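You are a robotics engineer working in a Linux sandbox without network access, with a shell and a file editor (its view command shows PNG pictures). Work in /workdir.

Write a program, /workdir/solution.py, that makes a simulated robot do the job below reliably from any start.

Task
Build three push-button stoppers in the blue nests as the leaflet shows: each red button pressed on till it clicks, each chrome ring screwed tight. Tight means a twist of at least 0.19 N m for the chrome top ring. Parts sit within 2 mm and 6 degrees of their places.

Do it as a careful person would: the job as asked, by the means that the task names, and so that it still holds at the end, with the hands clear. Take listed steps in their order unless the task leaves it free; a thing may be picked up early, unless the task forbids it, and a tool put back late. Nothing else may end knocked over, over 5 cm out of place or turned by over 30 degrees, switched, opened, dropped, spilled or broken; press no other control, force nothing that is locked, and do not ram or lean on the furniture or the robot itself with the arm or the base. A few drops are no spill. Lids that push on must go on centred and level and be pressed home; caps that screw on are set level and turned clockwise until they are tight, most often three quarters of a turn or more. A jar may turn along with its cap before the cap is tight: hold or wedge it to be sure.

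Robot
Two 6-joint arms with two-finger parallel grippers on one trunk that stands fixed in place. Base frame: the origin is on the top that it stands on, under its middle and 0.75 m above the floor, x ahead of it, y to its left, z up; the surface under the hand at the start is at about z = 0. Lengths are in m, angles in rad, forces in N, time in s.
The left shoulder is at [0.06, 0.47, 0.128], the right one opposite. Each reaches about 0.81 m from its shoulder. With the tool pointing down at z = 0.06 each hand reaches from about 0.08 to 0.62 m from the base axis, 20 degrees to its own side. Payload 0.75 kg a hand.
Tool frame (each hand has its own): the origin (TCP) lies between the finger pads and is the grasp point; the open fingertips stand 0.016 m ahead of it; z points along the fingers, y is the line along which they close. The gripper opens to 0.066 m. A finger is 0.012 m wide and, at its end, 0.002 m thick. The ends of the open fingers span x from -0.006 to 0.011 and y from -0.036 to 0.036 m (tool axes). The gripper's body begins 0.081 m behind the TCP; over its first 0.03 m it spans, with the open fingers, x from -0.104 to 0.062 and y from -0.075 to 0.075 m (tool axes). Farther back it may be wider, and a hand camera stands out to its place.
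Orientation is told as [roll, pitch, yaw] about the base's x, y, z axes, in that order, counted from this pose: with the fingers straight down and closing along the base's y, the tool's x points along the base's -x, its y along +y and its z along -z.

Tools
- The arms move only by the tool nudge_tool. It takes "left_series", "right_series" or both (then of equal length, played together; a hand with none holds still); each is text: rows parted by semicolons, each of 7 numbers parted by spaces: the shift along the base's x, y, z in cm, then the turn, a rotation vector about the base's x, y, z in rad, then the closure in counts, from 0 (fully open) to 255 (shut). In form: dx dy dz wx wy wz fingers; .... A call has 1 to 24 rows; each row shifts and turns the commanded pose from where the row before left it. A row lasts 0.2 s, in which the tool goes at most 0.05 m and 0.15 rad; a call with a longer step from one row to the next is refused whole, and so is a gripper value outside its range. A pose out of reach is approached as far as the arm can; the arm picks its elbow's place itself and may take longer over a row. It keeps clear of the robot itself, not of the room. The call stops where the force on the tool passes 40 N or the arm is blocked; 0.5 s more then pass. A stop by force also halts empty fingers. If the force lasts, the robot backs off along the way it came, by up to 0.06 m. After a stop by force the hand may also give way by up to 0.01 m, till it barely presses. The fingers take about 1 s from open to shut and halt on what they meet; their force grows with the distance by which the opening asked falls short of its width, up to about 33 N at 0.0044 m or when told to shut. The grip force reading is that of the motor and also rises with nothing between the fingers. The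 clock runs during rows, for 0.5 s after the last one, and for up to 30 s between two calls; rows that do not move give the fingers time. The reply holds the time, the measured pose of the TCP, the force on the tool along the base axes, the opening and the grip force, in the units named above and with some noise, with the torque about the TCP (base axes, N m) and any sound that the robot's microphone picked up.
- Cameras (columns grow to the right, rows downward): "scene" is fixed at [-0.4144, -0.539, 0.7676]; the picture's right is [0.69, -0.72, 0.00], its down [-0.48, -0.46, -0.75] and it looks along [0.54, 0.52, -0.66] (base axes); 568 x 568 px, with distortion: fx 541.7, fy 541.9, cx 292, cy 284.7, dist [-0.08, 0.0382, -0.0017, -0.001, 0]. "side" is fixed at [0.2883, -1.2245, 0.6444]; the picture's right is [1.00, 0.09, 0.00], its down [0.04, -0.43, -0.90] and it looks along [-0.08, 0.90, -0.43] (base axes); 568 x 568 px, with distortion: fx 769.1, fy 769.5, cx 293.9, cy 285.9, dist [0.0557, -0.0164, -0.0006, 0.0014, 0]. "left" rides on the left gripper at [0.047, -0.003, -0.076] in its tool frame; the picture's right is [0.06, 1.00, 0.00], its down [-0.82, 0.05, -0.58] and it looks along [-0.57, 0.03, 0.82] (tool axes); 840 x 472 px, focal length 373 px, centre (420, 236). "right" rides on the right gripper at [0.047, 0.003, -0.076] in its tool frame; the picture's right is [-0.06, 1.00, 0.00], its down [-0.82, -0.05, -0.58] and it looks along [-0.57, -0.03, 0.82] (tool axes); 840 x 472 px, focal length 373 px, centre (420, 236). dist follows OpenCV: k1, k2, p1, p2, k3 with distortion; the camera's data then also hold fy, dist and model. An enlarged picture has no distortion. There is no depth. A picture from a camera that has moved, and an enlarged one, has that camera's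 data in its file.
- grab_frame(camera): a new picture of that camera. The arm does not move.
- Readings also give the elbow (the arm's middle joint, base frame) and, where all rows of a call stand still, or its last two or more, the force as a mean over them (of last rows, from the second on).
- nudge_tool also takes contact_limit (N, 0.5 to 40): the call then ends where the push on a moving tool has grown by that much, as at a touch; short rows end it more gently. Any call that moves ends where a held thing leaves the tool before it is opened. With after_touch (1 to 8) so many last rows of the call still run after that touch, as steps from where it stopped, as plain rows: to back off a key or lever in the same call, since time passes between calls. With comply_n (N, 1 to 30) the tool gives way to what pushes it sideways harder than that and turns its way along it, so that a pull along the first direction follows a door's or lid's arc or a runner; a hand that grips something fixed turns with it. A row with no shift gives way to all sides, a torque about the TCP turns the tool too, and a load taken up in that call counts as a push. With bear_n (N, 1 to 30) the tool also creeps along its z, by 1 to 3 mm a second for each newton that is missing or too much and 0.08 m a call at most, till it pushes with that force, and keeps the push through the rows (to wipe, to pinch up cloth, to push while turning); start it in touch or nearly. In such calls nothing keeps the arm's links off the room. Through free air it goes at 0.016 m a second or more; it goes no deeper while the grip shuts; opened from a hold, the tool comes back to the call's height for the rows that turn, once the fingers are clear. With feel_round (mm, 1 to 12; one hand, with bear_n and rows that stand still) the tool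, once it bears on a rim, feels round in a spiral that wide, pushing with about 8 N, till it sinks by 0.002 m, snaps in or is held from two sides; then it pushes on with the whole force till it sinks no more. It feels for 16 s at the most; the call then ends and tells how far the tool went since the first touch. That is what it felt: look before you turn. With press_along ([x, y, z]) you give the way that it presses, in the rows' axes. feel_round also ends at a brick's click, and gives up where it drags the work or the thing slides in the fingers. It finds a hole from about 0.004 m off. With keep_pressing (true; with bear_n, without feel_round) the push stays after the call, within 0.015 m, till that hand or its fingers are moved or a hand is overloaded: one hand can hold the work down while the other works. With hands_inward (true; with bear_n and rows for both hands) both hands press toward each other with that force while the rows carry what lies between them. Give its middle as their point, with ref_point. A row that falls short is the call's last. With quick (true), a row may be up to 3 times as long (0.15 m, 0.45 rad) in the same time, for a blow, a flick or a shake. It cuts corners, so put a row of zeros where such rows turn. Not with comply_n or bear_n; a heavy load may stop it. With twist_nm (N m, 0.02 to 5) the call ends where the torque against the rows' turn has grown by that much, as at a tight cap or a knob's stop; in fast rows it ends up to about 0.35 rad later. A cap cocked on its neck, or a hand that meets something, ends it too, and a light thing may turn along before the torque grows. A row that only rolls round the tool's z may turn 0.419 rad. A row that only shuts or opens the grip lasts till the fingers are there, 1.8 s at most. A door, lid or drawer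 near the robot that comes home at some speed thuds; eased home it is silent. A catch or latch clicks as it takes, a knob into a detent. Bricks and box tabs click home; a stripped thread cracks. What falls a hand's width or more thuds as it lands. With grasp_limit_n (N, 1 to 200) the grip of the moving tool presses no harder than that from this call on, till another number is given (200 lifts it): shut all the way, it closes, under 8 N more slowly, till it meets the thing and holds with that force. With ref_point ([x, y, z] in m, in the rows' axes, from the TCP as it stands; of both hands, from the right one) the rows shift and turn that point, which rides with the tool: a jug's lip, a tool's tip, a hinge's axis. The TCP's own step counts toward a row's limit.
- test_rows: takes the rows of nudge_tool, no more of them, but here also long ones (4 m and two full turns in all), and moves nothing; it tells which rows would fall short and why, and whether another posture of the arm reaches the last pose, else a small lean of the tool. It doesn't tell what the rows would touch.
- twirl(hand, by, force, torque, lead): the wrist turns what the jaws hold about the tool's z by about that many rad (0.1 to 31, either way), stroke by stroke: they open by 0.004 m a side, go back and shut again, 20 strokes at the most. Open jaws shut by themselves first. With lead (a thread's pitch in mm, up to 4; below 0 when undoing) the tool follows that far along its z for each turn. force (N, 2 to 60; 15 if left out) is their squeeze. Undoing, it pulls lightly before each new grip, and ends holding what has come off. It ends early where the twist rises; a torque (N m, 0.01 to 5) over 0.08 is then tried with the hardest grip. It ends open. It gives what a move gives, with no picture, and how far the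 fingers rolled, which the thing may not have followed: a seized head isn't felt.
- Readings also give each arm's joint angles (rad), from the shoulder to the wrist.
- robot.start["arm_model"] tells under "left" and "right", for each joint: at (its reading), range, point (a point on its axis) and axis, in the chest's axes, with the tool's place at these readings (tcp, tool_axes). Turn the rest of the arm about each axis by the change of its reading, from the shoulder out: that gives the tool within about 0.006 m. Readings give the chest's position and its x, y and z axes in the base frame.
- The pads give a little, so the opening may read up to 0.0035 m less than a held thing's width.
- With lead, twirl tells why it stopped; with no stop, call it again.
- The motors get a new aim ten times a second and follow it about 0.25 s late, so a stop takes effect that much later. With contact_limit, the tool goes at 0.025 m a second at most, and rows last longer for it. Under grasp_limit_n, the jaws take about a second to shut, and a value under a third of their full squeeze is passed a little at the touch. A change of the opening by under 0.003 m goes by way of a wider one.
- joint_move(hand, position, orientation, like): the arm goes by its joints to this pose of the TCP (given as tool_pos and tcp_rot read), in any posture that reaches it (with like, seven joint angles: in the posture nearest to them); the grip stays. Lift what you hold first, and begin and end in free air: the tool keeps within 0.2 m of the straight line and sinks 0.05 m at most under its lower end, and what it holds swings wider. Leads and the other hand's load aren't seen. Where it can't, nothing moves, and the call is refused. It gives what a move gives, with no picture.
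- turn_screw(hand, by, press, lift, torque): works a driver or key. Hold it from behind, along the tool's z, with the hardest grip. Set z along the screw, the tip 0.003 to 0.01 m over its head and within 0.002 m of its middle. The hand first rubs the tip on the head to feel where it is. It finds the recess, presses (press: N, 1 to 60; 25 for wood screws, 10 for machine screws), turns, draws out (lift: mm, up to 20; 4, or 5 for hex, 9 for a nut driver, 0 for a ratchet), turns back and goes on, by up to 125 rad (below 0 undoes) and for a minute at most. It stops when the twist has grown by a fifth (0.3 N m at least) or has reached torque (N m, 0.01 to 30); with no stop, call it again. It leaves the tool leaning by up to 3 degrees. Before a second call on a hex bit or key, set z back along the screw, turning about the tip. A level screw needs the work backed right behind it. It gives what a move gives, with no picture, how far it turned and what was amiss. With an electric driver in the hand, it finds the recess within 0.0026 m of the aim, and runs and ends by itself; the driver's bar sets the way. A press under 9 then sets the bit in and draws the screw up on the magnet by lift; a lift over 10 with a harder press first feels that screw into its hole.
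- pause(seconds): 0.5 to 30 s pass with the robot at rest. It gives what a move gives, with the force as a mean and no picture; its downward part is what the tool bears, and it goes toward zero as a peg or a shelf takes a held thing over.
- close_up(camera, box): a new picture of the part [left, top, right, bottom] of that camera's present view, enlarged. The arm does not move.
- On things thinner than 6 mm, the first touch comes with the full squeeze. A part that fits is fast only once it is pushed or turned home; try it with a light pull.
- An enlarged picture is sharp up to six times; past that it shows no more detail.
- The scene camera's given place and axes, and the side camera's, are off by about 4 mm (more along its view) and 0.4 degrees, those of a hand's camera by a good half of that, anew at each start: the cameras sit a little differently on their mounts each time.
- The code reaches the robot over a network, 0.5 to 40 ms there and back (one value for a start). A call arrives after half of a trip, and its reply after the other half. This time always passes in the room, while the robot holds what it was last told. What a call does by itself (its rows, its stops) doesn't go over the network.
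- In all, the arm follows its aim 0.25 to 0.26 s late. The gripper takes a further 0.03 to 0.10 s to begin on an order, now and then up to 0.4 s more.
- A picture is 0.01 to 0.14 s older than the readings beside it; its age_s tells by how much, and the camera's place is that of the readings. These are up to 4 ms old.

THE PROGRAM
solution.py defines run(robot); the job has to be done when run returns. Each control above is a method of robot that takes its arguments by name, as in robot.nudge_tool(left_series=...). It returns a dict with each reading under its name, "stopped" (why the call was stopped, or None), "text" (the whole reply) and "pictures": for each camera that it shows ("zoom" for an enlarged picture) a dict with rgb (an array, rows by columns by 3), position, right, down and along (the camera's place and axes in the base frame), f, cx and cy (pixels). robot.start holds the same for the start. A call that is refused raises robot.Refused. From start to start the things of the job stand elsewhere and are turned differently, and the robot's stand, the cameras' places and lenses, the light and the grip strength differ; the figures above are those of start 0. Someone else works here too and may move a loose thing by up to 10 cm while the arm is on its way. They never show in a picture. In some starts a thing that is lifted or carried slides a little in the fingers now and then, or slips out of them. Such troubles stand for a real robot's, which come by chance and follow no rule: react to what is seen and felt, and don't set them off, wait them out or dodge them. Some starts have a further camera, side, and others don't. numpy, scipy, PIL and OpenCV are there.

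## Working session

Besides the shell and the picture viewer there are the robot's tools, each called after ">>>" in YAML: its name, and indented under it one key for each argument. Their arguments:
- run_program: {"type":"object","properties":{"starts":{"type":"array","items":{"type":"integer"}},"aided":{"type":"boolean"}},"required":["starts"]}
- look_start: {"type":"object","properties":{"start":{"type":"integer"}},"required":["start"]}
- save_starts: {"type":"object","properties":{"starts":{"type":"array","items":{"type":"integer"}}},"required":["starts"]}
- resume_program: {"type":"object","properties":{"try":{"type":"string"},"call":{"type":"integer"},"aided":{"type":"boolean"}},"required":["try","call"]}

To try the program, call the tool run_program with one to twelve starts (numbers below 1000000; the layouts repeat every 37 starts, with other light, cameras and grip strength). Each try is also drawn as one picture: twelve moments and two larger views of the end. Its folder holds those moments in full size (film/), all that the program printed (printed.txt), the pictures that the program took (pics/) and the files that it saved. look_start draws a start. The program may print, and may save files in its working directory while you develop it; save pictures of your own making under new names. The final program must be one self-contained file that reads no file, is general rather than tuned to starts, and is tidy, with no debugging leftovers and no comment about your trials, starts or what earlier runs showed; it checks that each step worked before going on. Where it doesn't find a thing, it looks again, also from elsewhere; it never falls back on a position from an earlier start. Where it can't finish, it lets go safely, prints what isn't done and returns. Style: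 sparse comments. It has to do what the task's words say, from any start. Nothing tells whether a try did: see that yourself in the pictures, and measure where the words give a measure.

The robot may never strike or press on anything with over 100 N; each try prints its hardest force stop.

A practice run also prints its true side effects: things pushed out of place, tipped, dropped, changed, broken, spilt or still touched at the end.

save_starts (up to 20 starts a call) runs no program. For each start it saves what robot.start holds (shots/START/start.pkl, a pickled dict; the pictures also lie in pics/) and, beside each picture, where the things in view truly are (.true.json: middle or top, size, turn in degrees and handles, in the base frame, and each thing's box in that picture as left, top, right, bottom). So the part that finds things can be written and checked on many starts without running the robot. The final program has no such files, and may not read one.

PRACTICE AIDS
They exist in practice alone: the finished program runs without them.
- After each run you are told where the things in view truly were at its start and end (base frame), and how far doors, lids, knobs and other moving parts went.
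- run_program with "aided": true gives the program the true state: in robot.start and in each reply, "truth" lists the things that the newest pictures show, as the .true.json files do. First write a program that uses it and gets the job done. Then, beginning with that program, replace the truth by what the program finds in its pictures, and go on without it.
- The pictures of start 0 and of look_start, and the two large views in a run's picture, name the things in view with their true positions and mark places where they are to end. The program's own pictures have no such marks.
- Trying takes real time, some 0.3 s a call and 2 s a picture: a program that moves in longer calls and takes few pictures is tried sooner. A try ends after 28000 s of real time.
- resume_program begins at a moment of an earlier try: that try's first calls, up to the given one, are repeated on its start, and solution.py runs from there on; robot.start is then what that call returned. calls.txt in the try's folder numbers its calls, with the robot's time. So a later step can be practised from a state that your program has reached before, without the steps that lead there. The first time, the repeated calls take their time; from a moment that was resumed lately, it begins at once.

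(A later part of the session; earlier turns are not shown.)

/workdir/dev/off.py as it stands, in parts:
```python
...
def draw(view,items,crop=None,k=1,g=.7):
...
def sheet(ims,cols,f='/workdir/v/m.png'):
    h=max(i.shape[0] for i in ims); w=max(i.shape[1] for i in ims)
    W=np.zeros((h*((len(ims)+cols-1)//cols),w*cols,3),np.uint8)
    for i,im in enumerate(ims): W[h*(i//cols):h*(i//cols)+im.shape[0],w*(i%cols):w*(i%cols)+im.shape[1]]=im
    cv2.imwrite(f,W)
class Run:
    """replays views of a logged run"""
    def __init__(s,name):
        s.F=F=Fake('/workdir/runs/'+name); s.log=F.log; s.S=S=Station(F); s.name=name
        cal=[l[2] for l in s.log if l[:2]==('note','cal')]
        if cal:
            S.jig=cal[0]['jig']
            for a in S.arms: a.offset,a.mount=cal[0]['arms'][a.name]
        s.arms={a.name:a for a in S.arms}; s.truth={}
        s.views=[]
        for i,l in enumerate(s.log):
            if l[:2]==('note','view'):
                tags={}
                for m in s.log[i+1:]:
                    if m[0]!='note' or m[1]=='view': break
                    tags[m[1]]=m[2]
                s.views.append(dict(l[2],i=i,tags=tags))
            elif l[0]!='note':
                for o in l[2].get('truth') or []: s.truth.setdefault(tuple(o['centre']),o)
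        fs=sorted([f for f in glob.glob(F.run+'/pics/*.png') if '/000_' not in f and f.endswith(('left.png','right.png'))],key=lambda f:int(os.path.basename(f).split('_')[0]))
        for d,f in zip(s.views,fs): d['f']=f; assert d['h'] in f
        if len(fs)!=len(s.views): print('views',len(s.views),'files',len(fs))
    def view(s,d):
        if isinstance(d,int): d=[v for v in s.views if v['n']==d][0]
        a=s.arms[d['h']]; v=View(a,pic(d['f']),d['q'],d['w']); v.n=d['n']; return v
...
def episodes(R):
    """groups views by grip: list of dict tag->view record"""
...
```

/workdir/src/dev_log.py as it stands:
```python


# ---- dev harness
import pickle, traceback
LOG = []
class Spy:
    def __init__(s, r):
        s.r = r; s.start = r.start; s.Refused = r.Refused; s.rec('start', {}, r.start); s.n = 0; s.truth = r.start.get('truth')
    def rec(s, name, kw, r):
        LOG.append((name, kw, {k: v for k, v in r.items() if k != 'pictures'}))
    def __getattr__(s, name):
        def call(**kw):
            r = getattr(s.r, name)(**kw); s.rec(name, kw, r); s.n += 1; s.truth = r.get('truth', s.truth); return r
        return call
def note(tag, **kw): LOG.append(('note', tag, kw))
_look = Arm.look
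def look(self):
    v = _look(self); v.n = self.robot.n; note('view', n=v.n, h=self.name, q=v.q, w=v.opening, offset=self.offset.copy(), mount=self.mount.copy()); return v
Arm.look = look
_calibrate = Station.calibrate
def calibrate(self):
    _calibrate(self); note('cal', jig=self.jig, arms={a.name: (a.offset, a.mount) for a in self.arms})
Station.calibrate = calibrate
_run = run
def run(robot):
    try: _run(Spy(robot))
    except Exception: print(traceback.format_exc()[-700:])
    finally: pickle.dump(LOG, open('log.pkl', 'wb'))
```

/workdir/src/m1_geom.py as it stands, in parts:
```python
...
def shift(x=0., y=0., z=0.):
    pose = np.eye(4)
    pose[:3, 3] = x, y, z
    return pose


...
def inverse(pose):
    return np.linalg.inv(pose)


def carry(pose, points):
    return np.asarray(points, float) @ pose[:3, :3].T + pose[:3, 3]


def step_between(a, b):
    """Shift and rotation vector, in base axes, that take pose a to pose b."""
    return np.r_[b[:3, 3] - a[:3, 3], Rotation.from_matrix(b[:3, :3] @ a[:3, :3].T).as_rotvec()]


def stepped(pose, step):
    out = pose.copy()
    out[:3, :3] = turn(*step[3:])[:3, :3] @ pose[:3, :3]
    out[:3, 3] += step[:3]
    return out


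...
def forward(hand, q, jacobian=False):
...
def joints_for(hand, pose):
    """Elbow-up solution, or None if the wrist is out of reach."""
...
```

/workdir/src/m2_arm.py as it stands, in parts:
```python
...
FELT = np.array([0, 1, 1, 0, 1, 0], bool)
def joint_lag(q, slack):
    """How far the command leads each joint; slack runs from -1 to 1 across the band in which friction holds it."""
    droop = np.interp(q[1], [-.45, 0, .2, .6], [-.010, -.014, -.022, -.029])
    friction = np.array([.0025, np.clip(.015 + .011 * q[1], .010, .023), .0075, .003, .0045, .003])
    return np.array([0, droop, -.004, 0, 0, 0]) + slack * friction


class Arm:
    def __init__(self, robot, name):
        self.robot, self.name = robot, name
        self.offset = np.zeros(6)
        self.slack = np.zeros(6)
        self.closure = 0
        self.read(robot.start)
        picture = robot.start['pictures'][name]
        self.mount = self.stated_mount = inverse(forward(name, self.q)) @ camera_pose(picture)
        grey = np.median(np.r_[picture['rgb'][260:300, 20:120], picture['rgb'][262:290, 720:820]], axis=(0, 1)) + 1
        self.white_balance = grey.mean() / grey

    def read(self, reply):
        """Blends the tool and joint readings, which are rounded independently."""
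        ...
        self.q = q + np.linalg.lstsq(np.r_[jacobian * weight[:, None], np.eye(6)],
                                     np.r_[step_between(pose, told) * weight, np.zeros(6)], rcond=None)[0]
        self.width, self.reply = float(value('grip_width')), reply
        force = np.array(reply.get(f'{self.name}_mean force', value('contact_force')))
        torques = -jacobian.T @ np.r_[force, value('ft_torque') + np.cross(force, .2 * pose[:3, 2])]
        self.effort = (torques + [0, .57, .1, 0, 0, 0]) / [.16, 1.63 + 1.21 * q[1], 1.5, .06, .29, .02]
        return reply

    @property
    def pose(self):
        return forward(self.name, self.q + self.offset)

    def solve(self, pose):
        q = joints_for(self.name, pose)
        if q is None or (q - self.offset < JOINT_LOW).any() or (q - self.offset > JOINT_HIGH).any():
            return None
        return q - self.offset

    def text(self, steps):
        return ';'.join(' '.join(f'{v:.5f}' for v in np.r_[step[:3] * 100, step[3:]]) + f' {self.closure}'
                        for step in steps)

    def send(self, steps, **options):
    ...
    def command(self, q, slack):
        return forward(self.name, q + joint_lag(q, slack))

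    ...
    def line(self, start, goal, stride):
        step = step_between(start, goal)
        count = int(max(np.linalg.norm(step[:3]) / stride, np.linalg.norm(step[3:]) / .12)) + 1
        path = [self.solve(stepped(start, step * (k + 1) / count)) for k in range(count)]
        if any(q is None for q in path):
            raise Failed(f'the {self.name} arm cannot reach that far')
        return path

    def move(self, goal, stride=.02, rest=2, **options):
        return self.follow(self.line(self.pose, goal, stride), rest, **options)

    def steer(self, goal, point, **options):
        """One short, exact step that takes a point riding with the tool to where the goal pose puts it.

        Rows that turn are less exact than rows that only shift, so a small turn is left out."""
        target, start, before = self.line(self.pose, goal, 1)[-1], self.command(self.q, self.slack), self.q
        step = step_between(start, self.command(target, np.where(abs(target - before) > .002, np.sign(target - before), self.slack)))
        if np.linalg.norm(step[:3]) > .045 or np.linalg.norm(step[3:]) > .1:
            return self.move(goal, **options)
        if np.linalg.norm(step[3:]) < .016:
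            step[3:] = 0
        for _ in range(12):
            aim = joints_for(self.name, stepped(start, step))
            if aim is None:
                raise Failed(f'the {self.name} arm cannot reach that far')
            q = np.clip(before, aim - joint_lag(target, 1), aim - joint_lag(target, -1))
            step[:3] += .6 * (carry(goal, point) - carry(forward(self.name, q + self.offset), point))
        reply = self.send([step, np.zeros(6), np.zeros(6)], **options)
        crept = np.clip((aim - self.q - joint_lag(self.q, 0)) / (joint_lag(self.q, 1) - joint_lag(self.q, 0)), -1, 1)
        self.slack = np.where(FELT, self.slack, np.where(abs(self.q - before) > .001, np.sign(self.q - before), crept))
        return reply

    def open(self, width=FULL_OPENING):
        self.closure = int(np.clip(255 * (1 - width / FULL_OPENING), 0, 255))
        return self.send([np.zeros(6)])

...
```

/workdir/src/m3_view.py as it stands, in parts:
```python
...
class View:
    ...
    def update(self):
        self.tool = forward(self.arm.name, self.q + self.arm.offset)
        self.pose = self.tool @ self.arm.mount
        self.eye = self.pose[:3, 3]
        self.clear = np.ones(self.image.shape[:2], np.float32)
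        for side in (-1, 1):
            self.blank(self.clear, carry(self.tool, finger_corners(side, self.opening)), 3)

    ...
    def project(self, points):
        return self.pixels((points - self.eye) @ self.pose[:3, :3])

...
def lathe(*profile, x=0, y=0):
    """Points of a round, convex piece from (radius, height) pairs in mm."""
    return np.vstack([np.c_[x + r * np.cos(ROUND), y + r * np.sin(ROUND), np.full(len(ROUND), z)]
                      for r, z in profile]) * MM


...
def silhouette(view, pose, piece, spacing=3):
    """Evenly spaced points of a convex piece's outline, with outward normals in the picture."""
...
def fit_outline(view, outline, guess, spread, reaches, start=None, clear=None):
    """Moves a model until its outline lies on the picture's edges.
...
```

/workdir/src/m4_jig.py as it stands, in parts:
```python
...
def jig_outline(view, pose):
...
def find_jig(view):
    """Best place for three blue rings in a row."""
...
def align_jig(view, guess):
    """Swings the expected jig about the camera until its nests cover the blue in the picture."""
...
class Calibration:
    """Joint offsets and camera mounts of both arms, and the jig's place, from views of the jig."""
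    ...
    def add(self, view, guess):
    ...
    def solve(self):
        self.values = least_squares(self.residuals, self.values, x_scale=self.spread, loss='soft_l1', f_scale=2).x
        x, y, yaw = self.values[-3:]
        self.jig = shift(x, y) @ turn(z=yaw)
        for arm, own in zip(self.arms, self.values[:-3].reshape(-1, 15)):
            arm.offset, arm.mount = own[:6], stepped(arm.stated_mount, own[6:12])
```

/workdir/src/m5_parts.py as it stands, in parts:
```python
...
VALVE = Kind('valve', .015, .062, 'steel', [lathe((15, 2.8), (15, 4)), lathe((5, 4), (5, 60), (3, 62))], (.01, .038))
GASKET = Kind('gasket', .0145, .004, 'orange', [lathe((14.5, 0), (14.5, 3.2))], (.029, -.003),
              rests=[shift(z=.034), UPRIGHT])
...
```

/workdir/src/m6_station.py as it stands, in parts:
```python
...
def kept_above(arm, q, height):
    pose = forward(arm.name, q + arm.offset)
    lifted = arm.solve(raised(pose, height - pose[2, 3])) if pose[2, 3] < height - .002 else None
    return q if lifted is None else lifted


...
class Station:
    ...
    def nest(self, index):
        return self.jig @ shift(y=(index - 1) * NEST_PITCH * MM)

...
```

```bash
cd /workdir && python3 - <<'E'
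p='src/m2_arm.py'; s=open(p).read()
a=s.index("    def steer("); b=s.index("    def open(")
s=s[:a]+'''    def steer(self, goal, point, **options):
        """One short, exact step that takes a point riding with the tool to where the goal pose puts it.

        Turning rows and reversing joints are less exact, so small errors of either sort are left alone."""
        before, pose = self.q, self.pose
        if np.linalg.norm(step_between(pose, goal)[3:]) < .014:
            goal = shift(*(carry(goal, point) - carry(pose, point)) * [.9, .9, 1]) @ pose
        target = self.line(pose, goal, 1)[-1]
        slack = np.where(abs(target - before) > np.array([1.2, 5, 6, 4, 8, 4]) * 1e-3, np.sign(target - before), self.slack)
        step = step_between(self.command(before, self.slack), self.command(target, slack))
        if np.linalg.norm(step[:3]) > .045 or np.linalg.norm(step[3:]) > .1:
            return self.move(goal, **options)
        if np.linalg.norm(step[3:]) < .011:
            step[3:] = 0
        reply = self.send([step, np.zeros(6), np.zeros(6)], **options)
        crept = np.clip(slack + (target - self.q) / (joint_lag(target, 1) - joint_lag(target, 0)), -1, 1)
        self.slack = np.where(FELT, self.slack, np.where(abs(self.q - before) > .001, np.sign(self.q - before), crept))
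        return reply

'''+s[b:]
open(p,'w').write(s)
E
cat > dev/ih.py <<'E'
from off import *
np.set_printoptions(precision=1,suppress=True,linewidth=220,floatmode='fixed',sign=' ')
def held_fit(v,k,held,sx=.004,st=.1):
    P=v.tool@held; R=v.tool[:3,:3]; g=carry(v.tool,[0,0,.012]); sp=np.zeros((6,6))
    sp[:3,:3]=R*[sx,.0006,sx]; sp[3:,3:]=R*[.01,st,.01]; sp[:3,3:]=np.cross(sp[3:,3:].T,P[:3,3]-g).T
    return fit_outline(v,k.outline,P,sp,(14,8,4,2,2))
if __name__=='__main__':
  for r in sys.argv[1:]:
    R=Run(r)
    for e in episodes(R):
        if 'over' not in e: continue
        k=e['kind']; o=f'{r[9:]} {e["inhand"]["n"]} {k.name:7}'
        for t in ('gripped','inhand','over'):
            v=R.view(e[t]); f=held_fit(v,k,e['held']); H=inverse(v.tool)@f.pose; g=carry(inverse(e['held']),[0,0,.012])
            o+=f' | {(carry(H,g)-[0,0,.012])*1e3} {np.degrees(step_between(e["held"],H)[4]):5.1f} s{f.support:.2f}'
        print(o)
E
cd dev; python3 ih.py 013_start0 013_start2 013_start1 013_start51
```

```text
0 109 valve   | [ 0.9  0.4 -0.1]  -0.5 s0.97 | [ 1.6  0.5  0.6]  -1.3 s0.82 | [ 0.3  0.3  1.1]   0.5 s0.44
0 140 valve   | [-0.5  0.6 -1.0]  -0.3 s0.84 | [-0.6  0.6  0.6]  -0.7 s0.82 | [-1.9  0.5 -0.3]   1.3 s0.59
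0 171 valve   | [-0.1  0.8 -1.1]  -0.5 s0.97 | [ 1.8  0.6 -0.5]  -3.0 s0.83 | [ 0.4  0.5 -1.6]  -0.6 s0.50
0 201 gasket  | [-1.4  0.8 -0.4]  -0.8 s0.94 | [-1.3  0.9 -1.0]  -3.0 s0.84 | [-1.2  0.9 -1.2]   0.2 s0.99
0 229 gasket  | [-0.8  0.8 -0.9]   1.2 s0.93 | [-0.6  0.9 -1.4]   1.4 s0.93 | [-1.1  0.7 -0.0]   1.3 s0.48
0 260 gasket  | [-0.7  0.9 -0.3]  -0.4 s0.99 | [-0.4  0.9 -0.8]   0.4 s0.89 | [-0.7  0.8 -0.1]   0.5 s0.54
0 319 spring  | [-0.6  0.6  0.2]  -1.1 s0.62 | [-0.4  0.6 -0.1]   3.3 s0.82 | [ 0.4  0.5 -0.5]  -1.2 s0.54
0 349 spring  | [ 0.4  0.3  0.5]   0.6 s0.76 | [ 0.6  0.3  0.4]   0.5 s0.71 | [ 0.9  0.3  0.0]   0.6 s0.46
0 380 spring  | [ 2.3  0.5 -6.2]   0.2 s0.84 | [ 2.2  0.3 -6.2]   1.8 s0.63 | [ 2.7  0.6 -7.0]  -0.6 s0.85
0 411 button  | [ 1.8  0.5 -2.0]  -5.9 s0.93 | [ 0.5  0.4  0.6]  -0.3 s0.95 | [ 0.2  0.5  1.2]   1.3 s0.88
0 442 button  | [ 1.4  0.4 -0.9]  -5.3 s0.90 | [ 0.3  0.4  1.7]   0.2 s0.82 | [ 0.0  0.5  1.9]   0.7 s0.95
0 472 button  | [ 0.8  0.5 -0.0]  -1.0 s0.93 | [ 0.4  0.5  1.0]  -1.4 s0.99 | [ 0.4  0.5  0.9]   1.7 s0.95
0 502 ring    | [ 0.1  0.7 -0.1]   2.1 s0.65 | [-0.6  0.5  0.0]  -0.6 s0.55 | [-1.0  0.3  0.6]  -1.2 s0.43
2 102 valve   | [-0.4  0.3  1.4]   0.1 s0.77 | [-0.4  0.3  1.5]   0.1 s0.88 | [-0.4  0.5  1.8]   0.0 s1.00
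2 133 valve   | [-0.3  0.5  1.2]  -0.8 s1.00 | [-1.0  0.4  1.5]   0.2 s0.93 | [-1.3  0.4  1.3]   0.6 s0.72
2 164 valve   | [-0.3  0.2  0.5]   0.1 s0.84 | [-0.3  0.2  0.6]   0.7 s0.89 | [ 0.6  0.2  1.3]  -1.1 s0.40
2 198 gasket  | [-0.6  0.3  0.2]  -0.4 s1.00 | [-0.4  0.3 -0.2]  -0.1 s0.99 | [-0.4  0.4 -0.1]  -0.2 s0.99
2 224 gasket  | [-0.6  0.5  0.1]   0.4 s0.98 | [-1.7  0.4  0.0]   0.8 s0.92 | [-1.8  0.3 -0.0]   0.3 s0.48
2 250 gasket  | [-0.3  0.4 -0.1]   0.7 s0.91 | [-0.1  0.5 -0.5]   1.6 s0.92 | [-0.6  0.4  0.4]  -0.1 s0.49
2 363 spring  | [ 0.6  0.2 -0.5]   0.3 s0.79 | [ 0.5  0.1 -0.7]   1.3 s0.75 | [ 0.5  0.3 -0.5]   1.7 s0.63
2 392 spring  | [ 0.9  0.3 -1.7]   4.2 s0.94 | [ 1.0  0.3 -1.7]   3.8 s0.79 | [ 1.1  0.3 -2.2]   4.3 s0.70
2 421 spring  | [ 0.0  0.5 -0.9]   1.7 s0.77 | [ 0.4  0.3 -1.3]   1.7 s0.79 | [ 0.3  0.4 -0.6]   2.4 s0.61
2 447 button  | [ 0.9  0.2 -1.7]  -6.3 s0.95 | [-0.1  0.2  0.1]   0.1 s0.94 | [-0.7  0.2  1.7]   1.9 s0.89
2 478 button  | [ 0.6  0.2  0.2]  -1.3 s0.94 | [ 0.3  0.2  1.0]  -1.0 s0.95 | [ 0.2  0.1  0.7]  -0.9 s1.00
2 509 button  | [ 0.4  0.1  0.1]  -0.2 s0.99 | [-0.1  0.2  1.3]  -1.6 s0.92 | [ 0.2  0.2  0.5]  -1.3 s0.96
2 540 ring    | [ 0.9  0.1 -0.1]   1.7 s0.68 | [ 0.5 -0.1  0.2]   0.4 s0.57 | [ 0.0 -0.0  0.2]  -1.4 s0.48
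1 98 valve   | [ 1.6 -0.1  0.8]  -3.5 s0.86 | [ 1.3 -0.1  0.4]  -2.9 s0.67 | [ 1.3 -0.0  0.5]  -2.6 s0.74
1 128 valve   | [-0.6 -0.4  0.2]  -0.2 s0.87 | [-0.4 -0.3  0.0]   0.3 s0.97 | [ 1.2 -0.4  0.1]  -2.4 s0.37
1 159 valve   | [ 0.4 -0.1 -0.6]   0.2 s0.86 | [ 0.9 -0.2 -1.2]   0.4 s0.99 | [ 2.4 -0.1 -0.8]  -2.2 s0.42
1 189 gasket  | [ 1.4 -0.2 -0.8]   1.3 s0.96 | [ 1.4 -0.1 -0.9]   0.7 s0.95 | [ 1.1 -0.1 -0.2]   1.4 s0.51
1 213 gasket  | [ 0.3 -0.2 -0.5]   0.4 s0.99 | [ 0.4 -0.2 -0.7]   0.7 s0.92 | [ 0.2 -0.2 -0.5]   0.8 s0.77
1 319 spring  | [ 0.5 -0.4 -0.5]   0.7 s0.50 | [ 0.5 -0.3 -1.6]   2.6 s0.83 | [ 0.7 -0.2 -2.0]   3.0 s0.66
1 349 spring  | [ 0.6 -0.2 -1.8]   1.8 s0.91 | [ 0.5 -0.2 -0.7]   0.9 s0.79 | [ 0.7 -0.2 -1.8]   2.7 s0.55
1 391 button  | [ 0.9 -0.2 -1.4]  -6.9 s1.00 | [-0.2 -0.3  0.6]  -0.2 s0.99 | [-0.2 -0.3  0.4]  -0.8 s0.89
1 420 button  | [ 0.8 -0.3 -0.5]  -4.0 s0.96 | [ 0.3 -0.4  0.9]  -0.7 s0.95 | [ 0.3 -0.3  0.5]   0.1 s0.91
1 451 button  | [ 1.2 -0.2 -0.4]  -1.7 s0.90 | [ 1.1 -0.2 -0.1]  -0.8 s0.96 | [ 1.2 -0.2 -0.2]  -2.3 s0.89
1 482 ring    | [ 0.2 -0.2 -0.0]   0.9 s0.71 | [-0.2 -0.2 -0.3]  -1.0 s0.61 | [-0.4 -0.3  0.0]  -1.2 s0.55
51 111 valve   | [-0.1 -0.0  0.1]   0.4 s0.83 | [-0.1 -0.0  0.6]   0.2 s0.83 | [-1.2 -0.2  0.6]   1.6 s0.68
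51 141 valve   | [-1.4  0.1  0.1]   2.6 s0.87 | [-1.3  0.1  0.2]   2.5 s0.65 | [ 1.8  0.0  0.3]  -1.8 s0.43
51 171 valve   | [-0.4 -0.0  0.5]   0.6 s0.76 | [ 2.7  0.0  0.7]  -3.6 s0.85 | [ 1.2  0.0  0.6]  -1.5 s0.39
51 201 gasket  | [ 0.0  0.1 -0.4]   1.2 s0.97 | [ 0.0  0.1 -0.3]   1.1 s0.95 | [-0.2  0.2 -0.7]  -2.6 s0.50
51 232 gasket  | [ 0.0  0.1  0.4]   0.9 s0.99 | [-0.2  0.1  0.7]   0.1 s0.99 | [ 0.1  0.1  0.3]   1.7 s0.53
51 261 gasket  | [-0.4  0.0 -0.0]   0.4 s0.99 | [-0.5  0.0  0.2]  -0.5 s0.94 | [-0.1  0.1 -0.8]   0.1 s0.58
51 292 body    | [-0.1  0.2  0.9]  -0.1 s0.63 | [ 1.3  0.1 -0.1]  -3.7 s0.54 | [ 1.4  0.0 -0.2]  -3.1 s0.53
51 465 spring  | [-0.6  0.2  1.3]  -0.7 s0.65 | [-0.8  0.6  2.3]   0.1 s0.70 | [ 0.4 -0.0 -0.2]   1.6 s0.50
51 490 spring  | [ 3.2 -0.2 -5.6]  -1.5 s0.29 | [ 1.9  0.1 -3.6]  -1.0 s0.61 | [ 2.2  0.3 -4.5]   1.0 s0.63
51 521 spring  | [ 1.7  0.2 -2.8]  -1.2 s0.65 | [ 1.2  0.1 -1.7]  -0.9 s0.69 | [ 2.4  0.2 -3.6]  -1.0 s0.63
51 552 button  | [ 1.3  0.1 -1.4]  -7.7 s0.97 | [ 0.3  0.1  0.2]  -0.8 s0.96 | [-0.1  0.1  0.9]   0.9 s0.96
51 583 button  | [ 1.3  0.1  0.4]   0.6 s0.99 | [ 1.3  0.1  0.5]   0.2 s0.96 | [ 1.1  0.0  0.3]  -1.6 s1.00
51 617 button  | [ 0.5  0.0  0.7]  -0.6 s1.00 | [ 0.4  0.1  0.9]  -0.1 s0.99 | [ 0.5  0.1  0.8]  -1.0 s0.99
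51 649 ring    | [ 1.4 -0.3 -0.9]   1.7 s0.60 | [ 1.9 -0.5 -1.0]  -0.1 s0.44 | [ 0.6 -0.1  0.1]  -2.6 s0.42
```

```bash
cd /workdir && cat > dev/j1.py <<'E'
from off import *
np.set_printoptions(precision=1,suppress=True,linewidth=220,floatmode='fixed',sign=' ')
def stem_outline(view,pose):
    g=view.colours['grey']; one=np.ones_like(g)
    P,n=silhouette(view,pose,lathe((5,30),(5,70),(3,72)),2); m=P[:,2]>.031
    yield P[m],n[m],g,one
ims=[]
for r in sys.argv[1:]:
    R=Run(r); S=R.S
    for e in episodes(R):
        if 'after' not in e or e['kind'] not in(VALVE,GASKET): continue
        v=R.view(e['after']); i=e['index']; N=S.nest(i)
        def nest_outline(view,pose):
            for o in list(jig_outline(view,pose@shift(y=-(i-1)*.085)))[3*i:3*i+3]: yield o[0]-[0,(i-1)*.085,0],*o[1:]
        f=fit_outline(v,nest_outline,N,[.003,.003,.0005,1e-5,1e-5,1e-5],(6,3,2,2)); g=fit_outline(v,nest_outline,N,[.003,.003,.003,1e-5,1e-5,1e-5],(6,3,2,2))
        s=fit_outline(v,stem_outline,f.pose,[.002,.002,.0002,1e-5,1e-5,1e-5],(8,4,2,2))
        print(r[9:],e['kind'].name,e['after']['h'][0],i,(f.pose-N)[:3,3]*1e3,round(f.support,2),(g.pose-N)[:3,3]*1e3,'stem',(s.pose-f.pose)[:2,3]*1e3,round(s.support,2))
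        u=v.project(carry(N,[0,0,.04])); ims.append(draw(v,[(nest_outline,f.pose,(0,0,255)),(stem_outline,s.pose,(0,255,255))],(u[0]-90,u[1]-90,u[0]+90,u[1]+90)))
sheet(ims,8)
E
cd dev; python3 j1.py 013_start0 013_start2 013_start1 013_start51
```

```text
0 valve r 0 [ 0.4 -1.2 -0.5] 0.7 [ 0.5 -1.2 -0.7] stem [-0.4  0.8] 1.0
0 valve l 1 [-1.1  1.0  0.7] 0.44 [-0.7  1.3  2.6] stem [ 0.6 -0.3] 1.0
0 valve l 2 [-0.8  1.1  1.5] 0.62 [-1.0  1.1  2.6] stem [ 0.0 -0.5] 0.98
0 gasket l 0 [-1.0  0.8  0.6] 0.36 [-0.7  1.1  2.7] stem [-0.2  0.7] 1.0
0 gasket l 1 [-1.1  0.8  1.7] 0.51 [-0.9  1.0  2.5] stem [ 0.2  0.4] 1.0
0 gasket l 2 [-1.1  1.0  1.5] 0.52 [-0.9  1.2  2.3] stem [ 0.2  1.0] 1.0
2 valve l 0 [ 2.0  1.0  0.8] 0.58 [ 2.0  1.0  1.1] stem [ 0.2 -0.2] 1.0
2 valve l 1 [ 1.9  0.8  0.5] 0.52 [ 2.0  0.8  1.1] stem [ 0.3 -0.6] 1.0
2 valve l 2 [ 1.8  1.1  0.8] 0.67 [ 1.7  1.1  1.0] stem [-0.9 -0.5] 1.0
2 gasket l 0 [ 2.9  0.6  0.8] 0.61 [ 2.4  0.6  1.4] stem [-1.1 -0.2] 1.0
2 gasket l 1 [ 2.0  0.9  0.4] 0.39 [ 2.1  1.0  0.7] stem [ 0.6 -0.2] 0.7
2 gasket l 2 [ 1.5  1.0  0.4] 0.46 [ 1.7  1.1  0.9] stem [ 0.9 -0.1] 1.0
1 valve r 0 [ 1.0  0.4  1.1] 0.69 [ 0.8  0.4  1.5] stem [-0.5  0.4] 0.99
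1 valve r 1 [ 1.6  0.4  0.8] 0.61 [ 1.5  0.4  1.2] stem [-1.1 -0.0] 1.0
1 valve l 2 [-0.8 -0.2  1.7] 0.68 [-1.1 -0.3  2.7] stem [-0.1 -0.3] 1.0
1 gasket l 1 [-1.8 -0.8  1.5] 0.5 [-1.6 -0.6  2.3] stem [-0.2  0.1] 1.0
1 gasket l 2 [-1.4 -0.9  1.3] 0.52 [-1.2 -0.6  2.3] stem [ 0.8 -0.1] 1.0
51 valve l 0 [-1.2 -2.3  0.4] 0.46 [-1.2 -2.3  0.6] stem [ 0.2  0.5] 0.98
51 valve l 1 [-1.0 -2.3  0.6] 0.62 [-1.0 -2.3  0.9] stem [-0.8  0.7] 1.0
51 valve l 2 [-0.7 -2.0  0.7] 0.65 [-0.8 -2.0  0.9] stem [-0.4  0.6] 1.0
51 gasket l 0 [-1.4 -2.1  0.3] 0.51 [-1.4 -2.1  0.5] stem [ 0.3  0.9] 1.0
51 gasket l 1 [-1.4 -2.2  0.5] 0.51 [-1.3 -2.1  0.8] stem [ 1.1  0.1] 1.0
51 gasket l 2 [-1.1 -2.2  0.6] 0.5 [-1.0 -2.1  1.0] stem [ 0.5  0.8] 1.0
```

View /workdir/v/m.png

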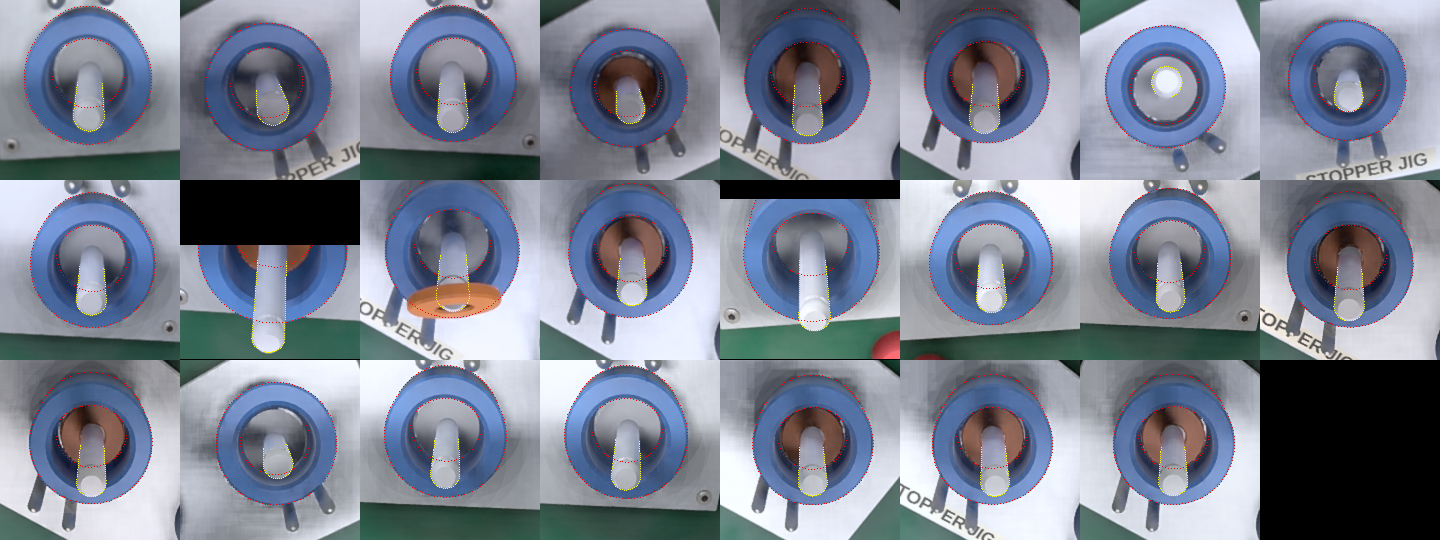

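```bash
cd /workdir && python3 - <<'E'
p='src/m2_arm.py'; s=open(p).read()
s=s.replace("self.offset = np.zeros(6)\n","self.offset, self.base = np.zeros(6), np.zeros(3)\n")
s=s.replace("""    @property
    def pose(self):
        return forward(self.name, self.q + self.offset)

    def solve(self, pose):
        q = joints_for(self.name, pose)
""","""    def pose_at(self, q):
        return shift(*self.base) @ forward(self.name, q + self.offset)

    @property
    def pose(self):
        return self.pose_at(self.q)

    def solve(self, pose):
        q = joints_for(self.name, shift(*-self.base) @ pose)
""")
open(p,'w').write(s)
p='src/m3_view.py'; s=open(p).read()
s=s.replace("forward(self.arm.name, self.q + self.arm.offset)","self.arm.pose_at(self.q)"); open(p,'w').write(s)
p='src/m4_jig.py'; s=open(p).read()
s=s.replace("arm.offset, arm.mount = own[:6], stepped(arm.stated_mount, own[6:12])","arm.offset, arm.mount, arm.base = own[:6], stepped(arm.stated_mount, own[6:12]), own[12:]"); open(p,'w').write(s)
p='src/m6_station.py'; s=open(p).read()
s=s.replace("forward(arm.name, q + arm.offset)","arm.pose_at(q)"); open(p,'w').write(s)
p='src/dev_log.py'; s=open(p).read()
s=s.replace("(a.offset, a.mount)","(a.offset, a.mount, a.base)"); open(p,'w').write(s)
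p='dev/off.py'; s=open(p).read()
s=s.replace("""            for a in S.arms: a.offset,a.mount=cal[0]['arms'][a.name]
""","""            for a in S.arms:
                c=cal[0]['arms'][a.name]; a.offset,a.mount=c[:2]
                if len(c)>2: a.base=c[2]
""")
s+='''
def recal(R):
    S=R.S; end=[i for i,l in enumerate(R.log) if l[:2]==('note','cal')][0]; C=None; first=set()
    for a in S.arms: a.offset,a.mount,a.base=np.zeros(6),a.stated_mount,np.zeros(3)
    for d in R.views:
        if d['i']>end: break
        v=R.view(d)
        if d['h'] not in first:
            g=find_jig(v)
            if g is None: continue
            T=C or Calibration(S.arms,g)
            if T.add(v,g): C=T; first.add(d['h'])
        else: C.add(v,align_jig(v,C.jig))
    S.jig=C.jig; R.C=C; return C
'''
open(p,'w').write(s)
s=open('dev/j1.py').read().replace("R=Run(r); S=R.S","R=Run(r); S=R.S; recal(R); print([a.base*1e3 for a in S.arms])"); open('dev/j1.py','w').write(s)
E
grep -n "offset" src/m[3-9]*.py | head -20; cd dev; python3 j1.py 013_start0 013_start2 013_start1 013_start51
```

```text
src/m3_view.py:112:    offsets = np.arange(-reach - 4, reach + 4.1, .5)
src/m3_view.py:113:    line = uv[:, None] + normals[:, None] * offsets[:, None]
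src/m3_view.py:115:    count, rows = len(offsets) - 16, np.arange(len(uv))
src/m3_view.py:123:    return offsets[8 + k] + .5 * fraction, (gate[rows, k] > .4) & (peak > 2.5)
src/m3_view.py:147:                offset, good = find_edges(view, uv, normals, inner, outer, reach)
src/m3_view.py:149:                found.append(np.c_[points, normals, uv + normals * offset[:, None]][good & visible])
src/m4_jig.py:64:    """Joint offsets and camera mounts of both arms, and the jig's place, from views of the jig."""
src/m4_jig.py:106:            arm.offset, arm.mount, arm.base = own[:6], stepped(arm.stated_mount, own[6:12]), own[12:]
[array([ 0.9, -1.0, -2.3]), array([-0.9,  1.0,  0.6])]
0 valve r 0 [-0.4 -0.2 -0.1] 0.7 [-0.4 -0.2 -0.1] stem [-0.4  0.8] 1.0
0 valve l 1 [ 0.2  0.2  0.2] 0.53 [ 0.2  0.2  0.3] stem [ 0.7 -0.7] 1.0
0 valve l 2 [-0.1  0.1  0.2] 0.62 [-0.2  0.1  0.3] stem [-0.3 -0.5] 0.98
0 gasket l 0 [ 0.2  0.0  0.3] 0.44 [ 0.2  0.0  0.4] stem [-0.1  0.3] 1.0
0 gasket l 1 [-0.0 -0.0  0.2] 0.51 [-0.0 -0.0  0.2] stem [ 0.3  0.4] 1.0
0 gasket l 2 [-0.0  0.1 -0.0] 0.52 [-0.0  0.1 -0.0] stem [ 0.3  0.9] 1.0
[array([-2.0, -1.0, -0.8]), array([ 2.0,  1.0,  0.3])]
2 valve l 0 [ 0.0 -0.0  0.2] 0.58 [-0.0 -0.0  0.3] stem [ 0.2 -0.2] 1.0
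2 valve l 1 [-0.1 -0.2  0.2] 0.51 [-0.1 -0.1  0.3] stem [ 0.3 -0.6] 1.0
2 valve l 2 [-0.3  0.1  0.2] 0.67 [-0.3  0.1  0.2] stem [-0.9 -0.5] 1.0
2 gasket l 0 [ 0.6 -0.4  0.4] 0.6 [ 0.3 -0.4  0.6] stem [-1.0 -0.1] 1.0
2 gasket l 1 [ 0.0 -0.0 -0.0] 0.38 [ 0.0 -0.0 -0.1] stem [ 0.7 -0.2] 0.7
2 gasket l 2 [-0.4  0.2  0.1] 0.48 [-0.3  0.2  0.1] stem [ 0.9 -0.1] 1.0
[array([ 1.4,  0.5, -1.8]), array([-1.4, -0.5, -1.1])]
1 valve r 0 [-0.6 -0.2  0.3] 0.69 [-0.6 -0.2  0.4] stem [-0.6  0.4] 0.98
1 valve r 1 [ 0.1 -0.2  0.1] 0.61 [ 0.1 -0.2  0.1] stem [-1.2 -0.1] 1.0
1 valve l 2 [ 0.4  0.3  0.6] 0.67 [ 0.3  0.3  0.9] stem [-0.2 -0.3] 0.98
1 gasket l 1 [-0.1 -0.1  0.4] 0.53 [-0.1 -0.1  0.5] stem [-0.1  0.1] 1.0
1 gasket l 2 [ 0.2 -0.1  0.3] 0.53 [ 0.3 -0.0  0.5] stem [ 1.0 -0.1] 1.0
[array([ 1.0,  2.2, -0.3]), array([-1.0, -2.2, -0.6])]
51 valve l 0 [-0.2 -0.1  0.1] 0.47 [-0.2 -0.1  0.2] stem [ 0.2  0.5] 0.98
51 valve l 1 [ 0.1 -0.2  0.4] 0.62 [-0.0 -0.1  0.6] stem [-0.8  0.7] 1.0
51 valve l 2 [ 0.3  0.1  0.4] 0.66 [ 0.2  0.1  0.6] stem [-0.4  0.6] 1.0
51 gasket l 0 [-0.4  0.1  0.1] 0.51 [-0.4  0.1  0.1] stem [ 0.4  0.9] 1.0
51 gasket l 1 [-0.3 -0.0  0.3] 0.5 [-0.3  0.0  0.4] stem [ 1.1  0.1] 1.0
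51 gasket l 2 [-0.0 -0.0  0.4] 0.49 [ 0.0  0.0  0.7] stem [ 0.5  0.8] 1.0
```

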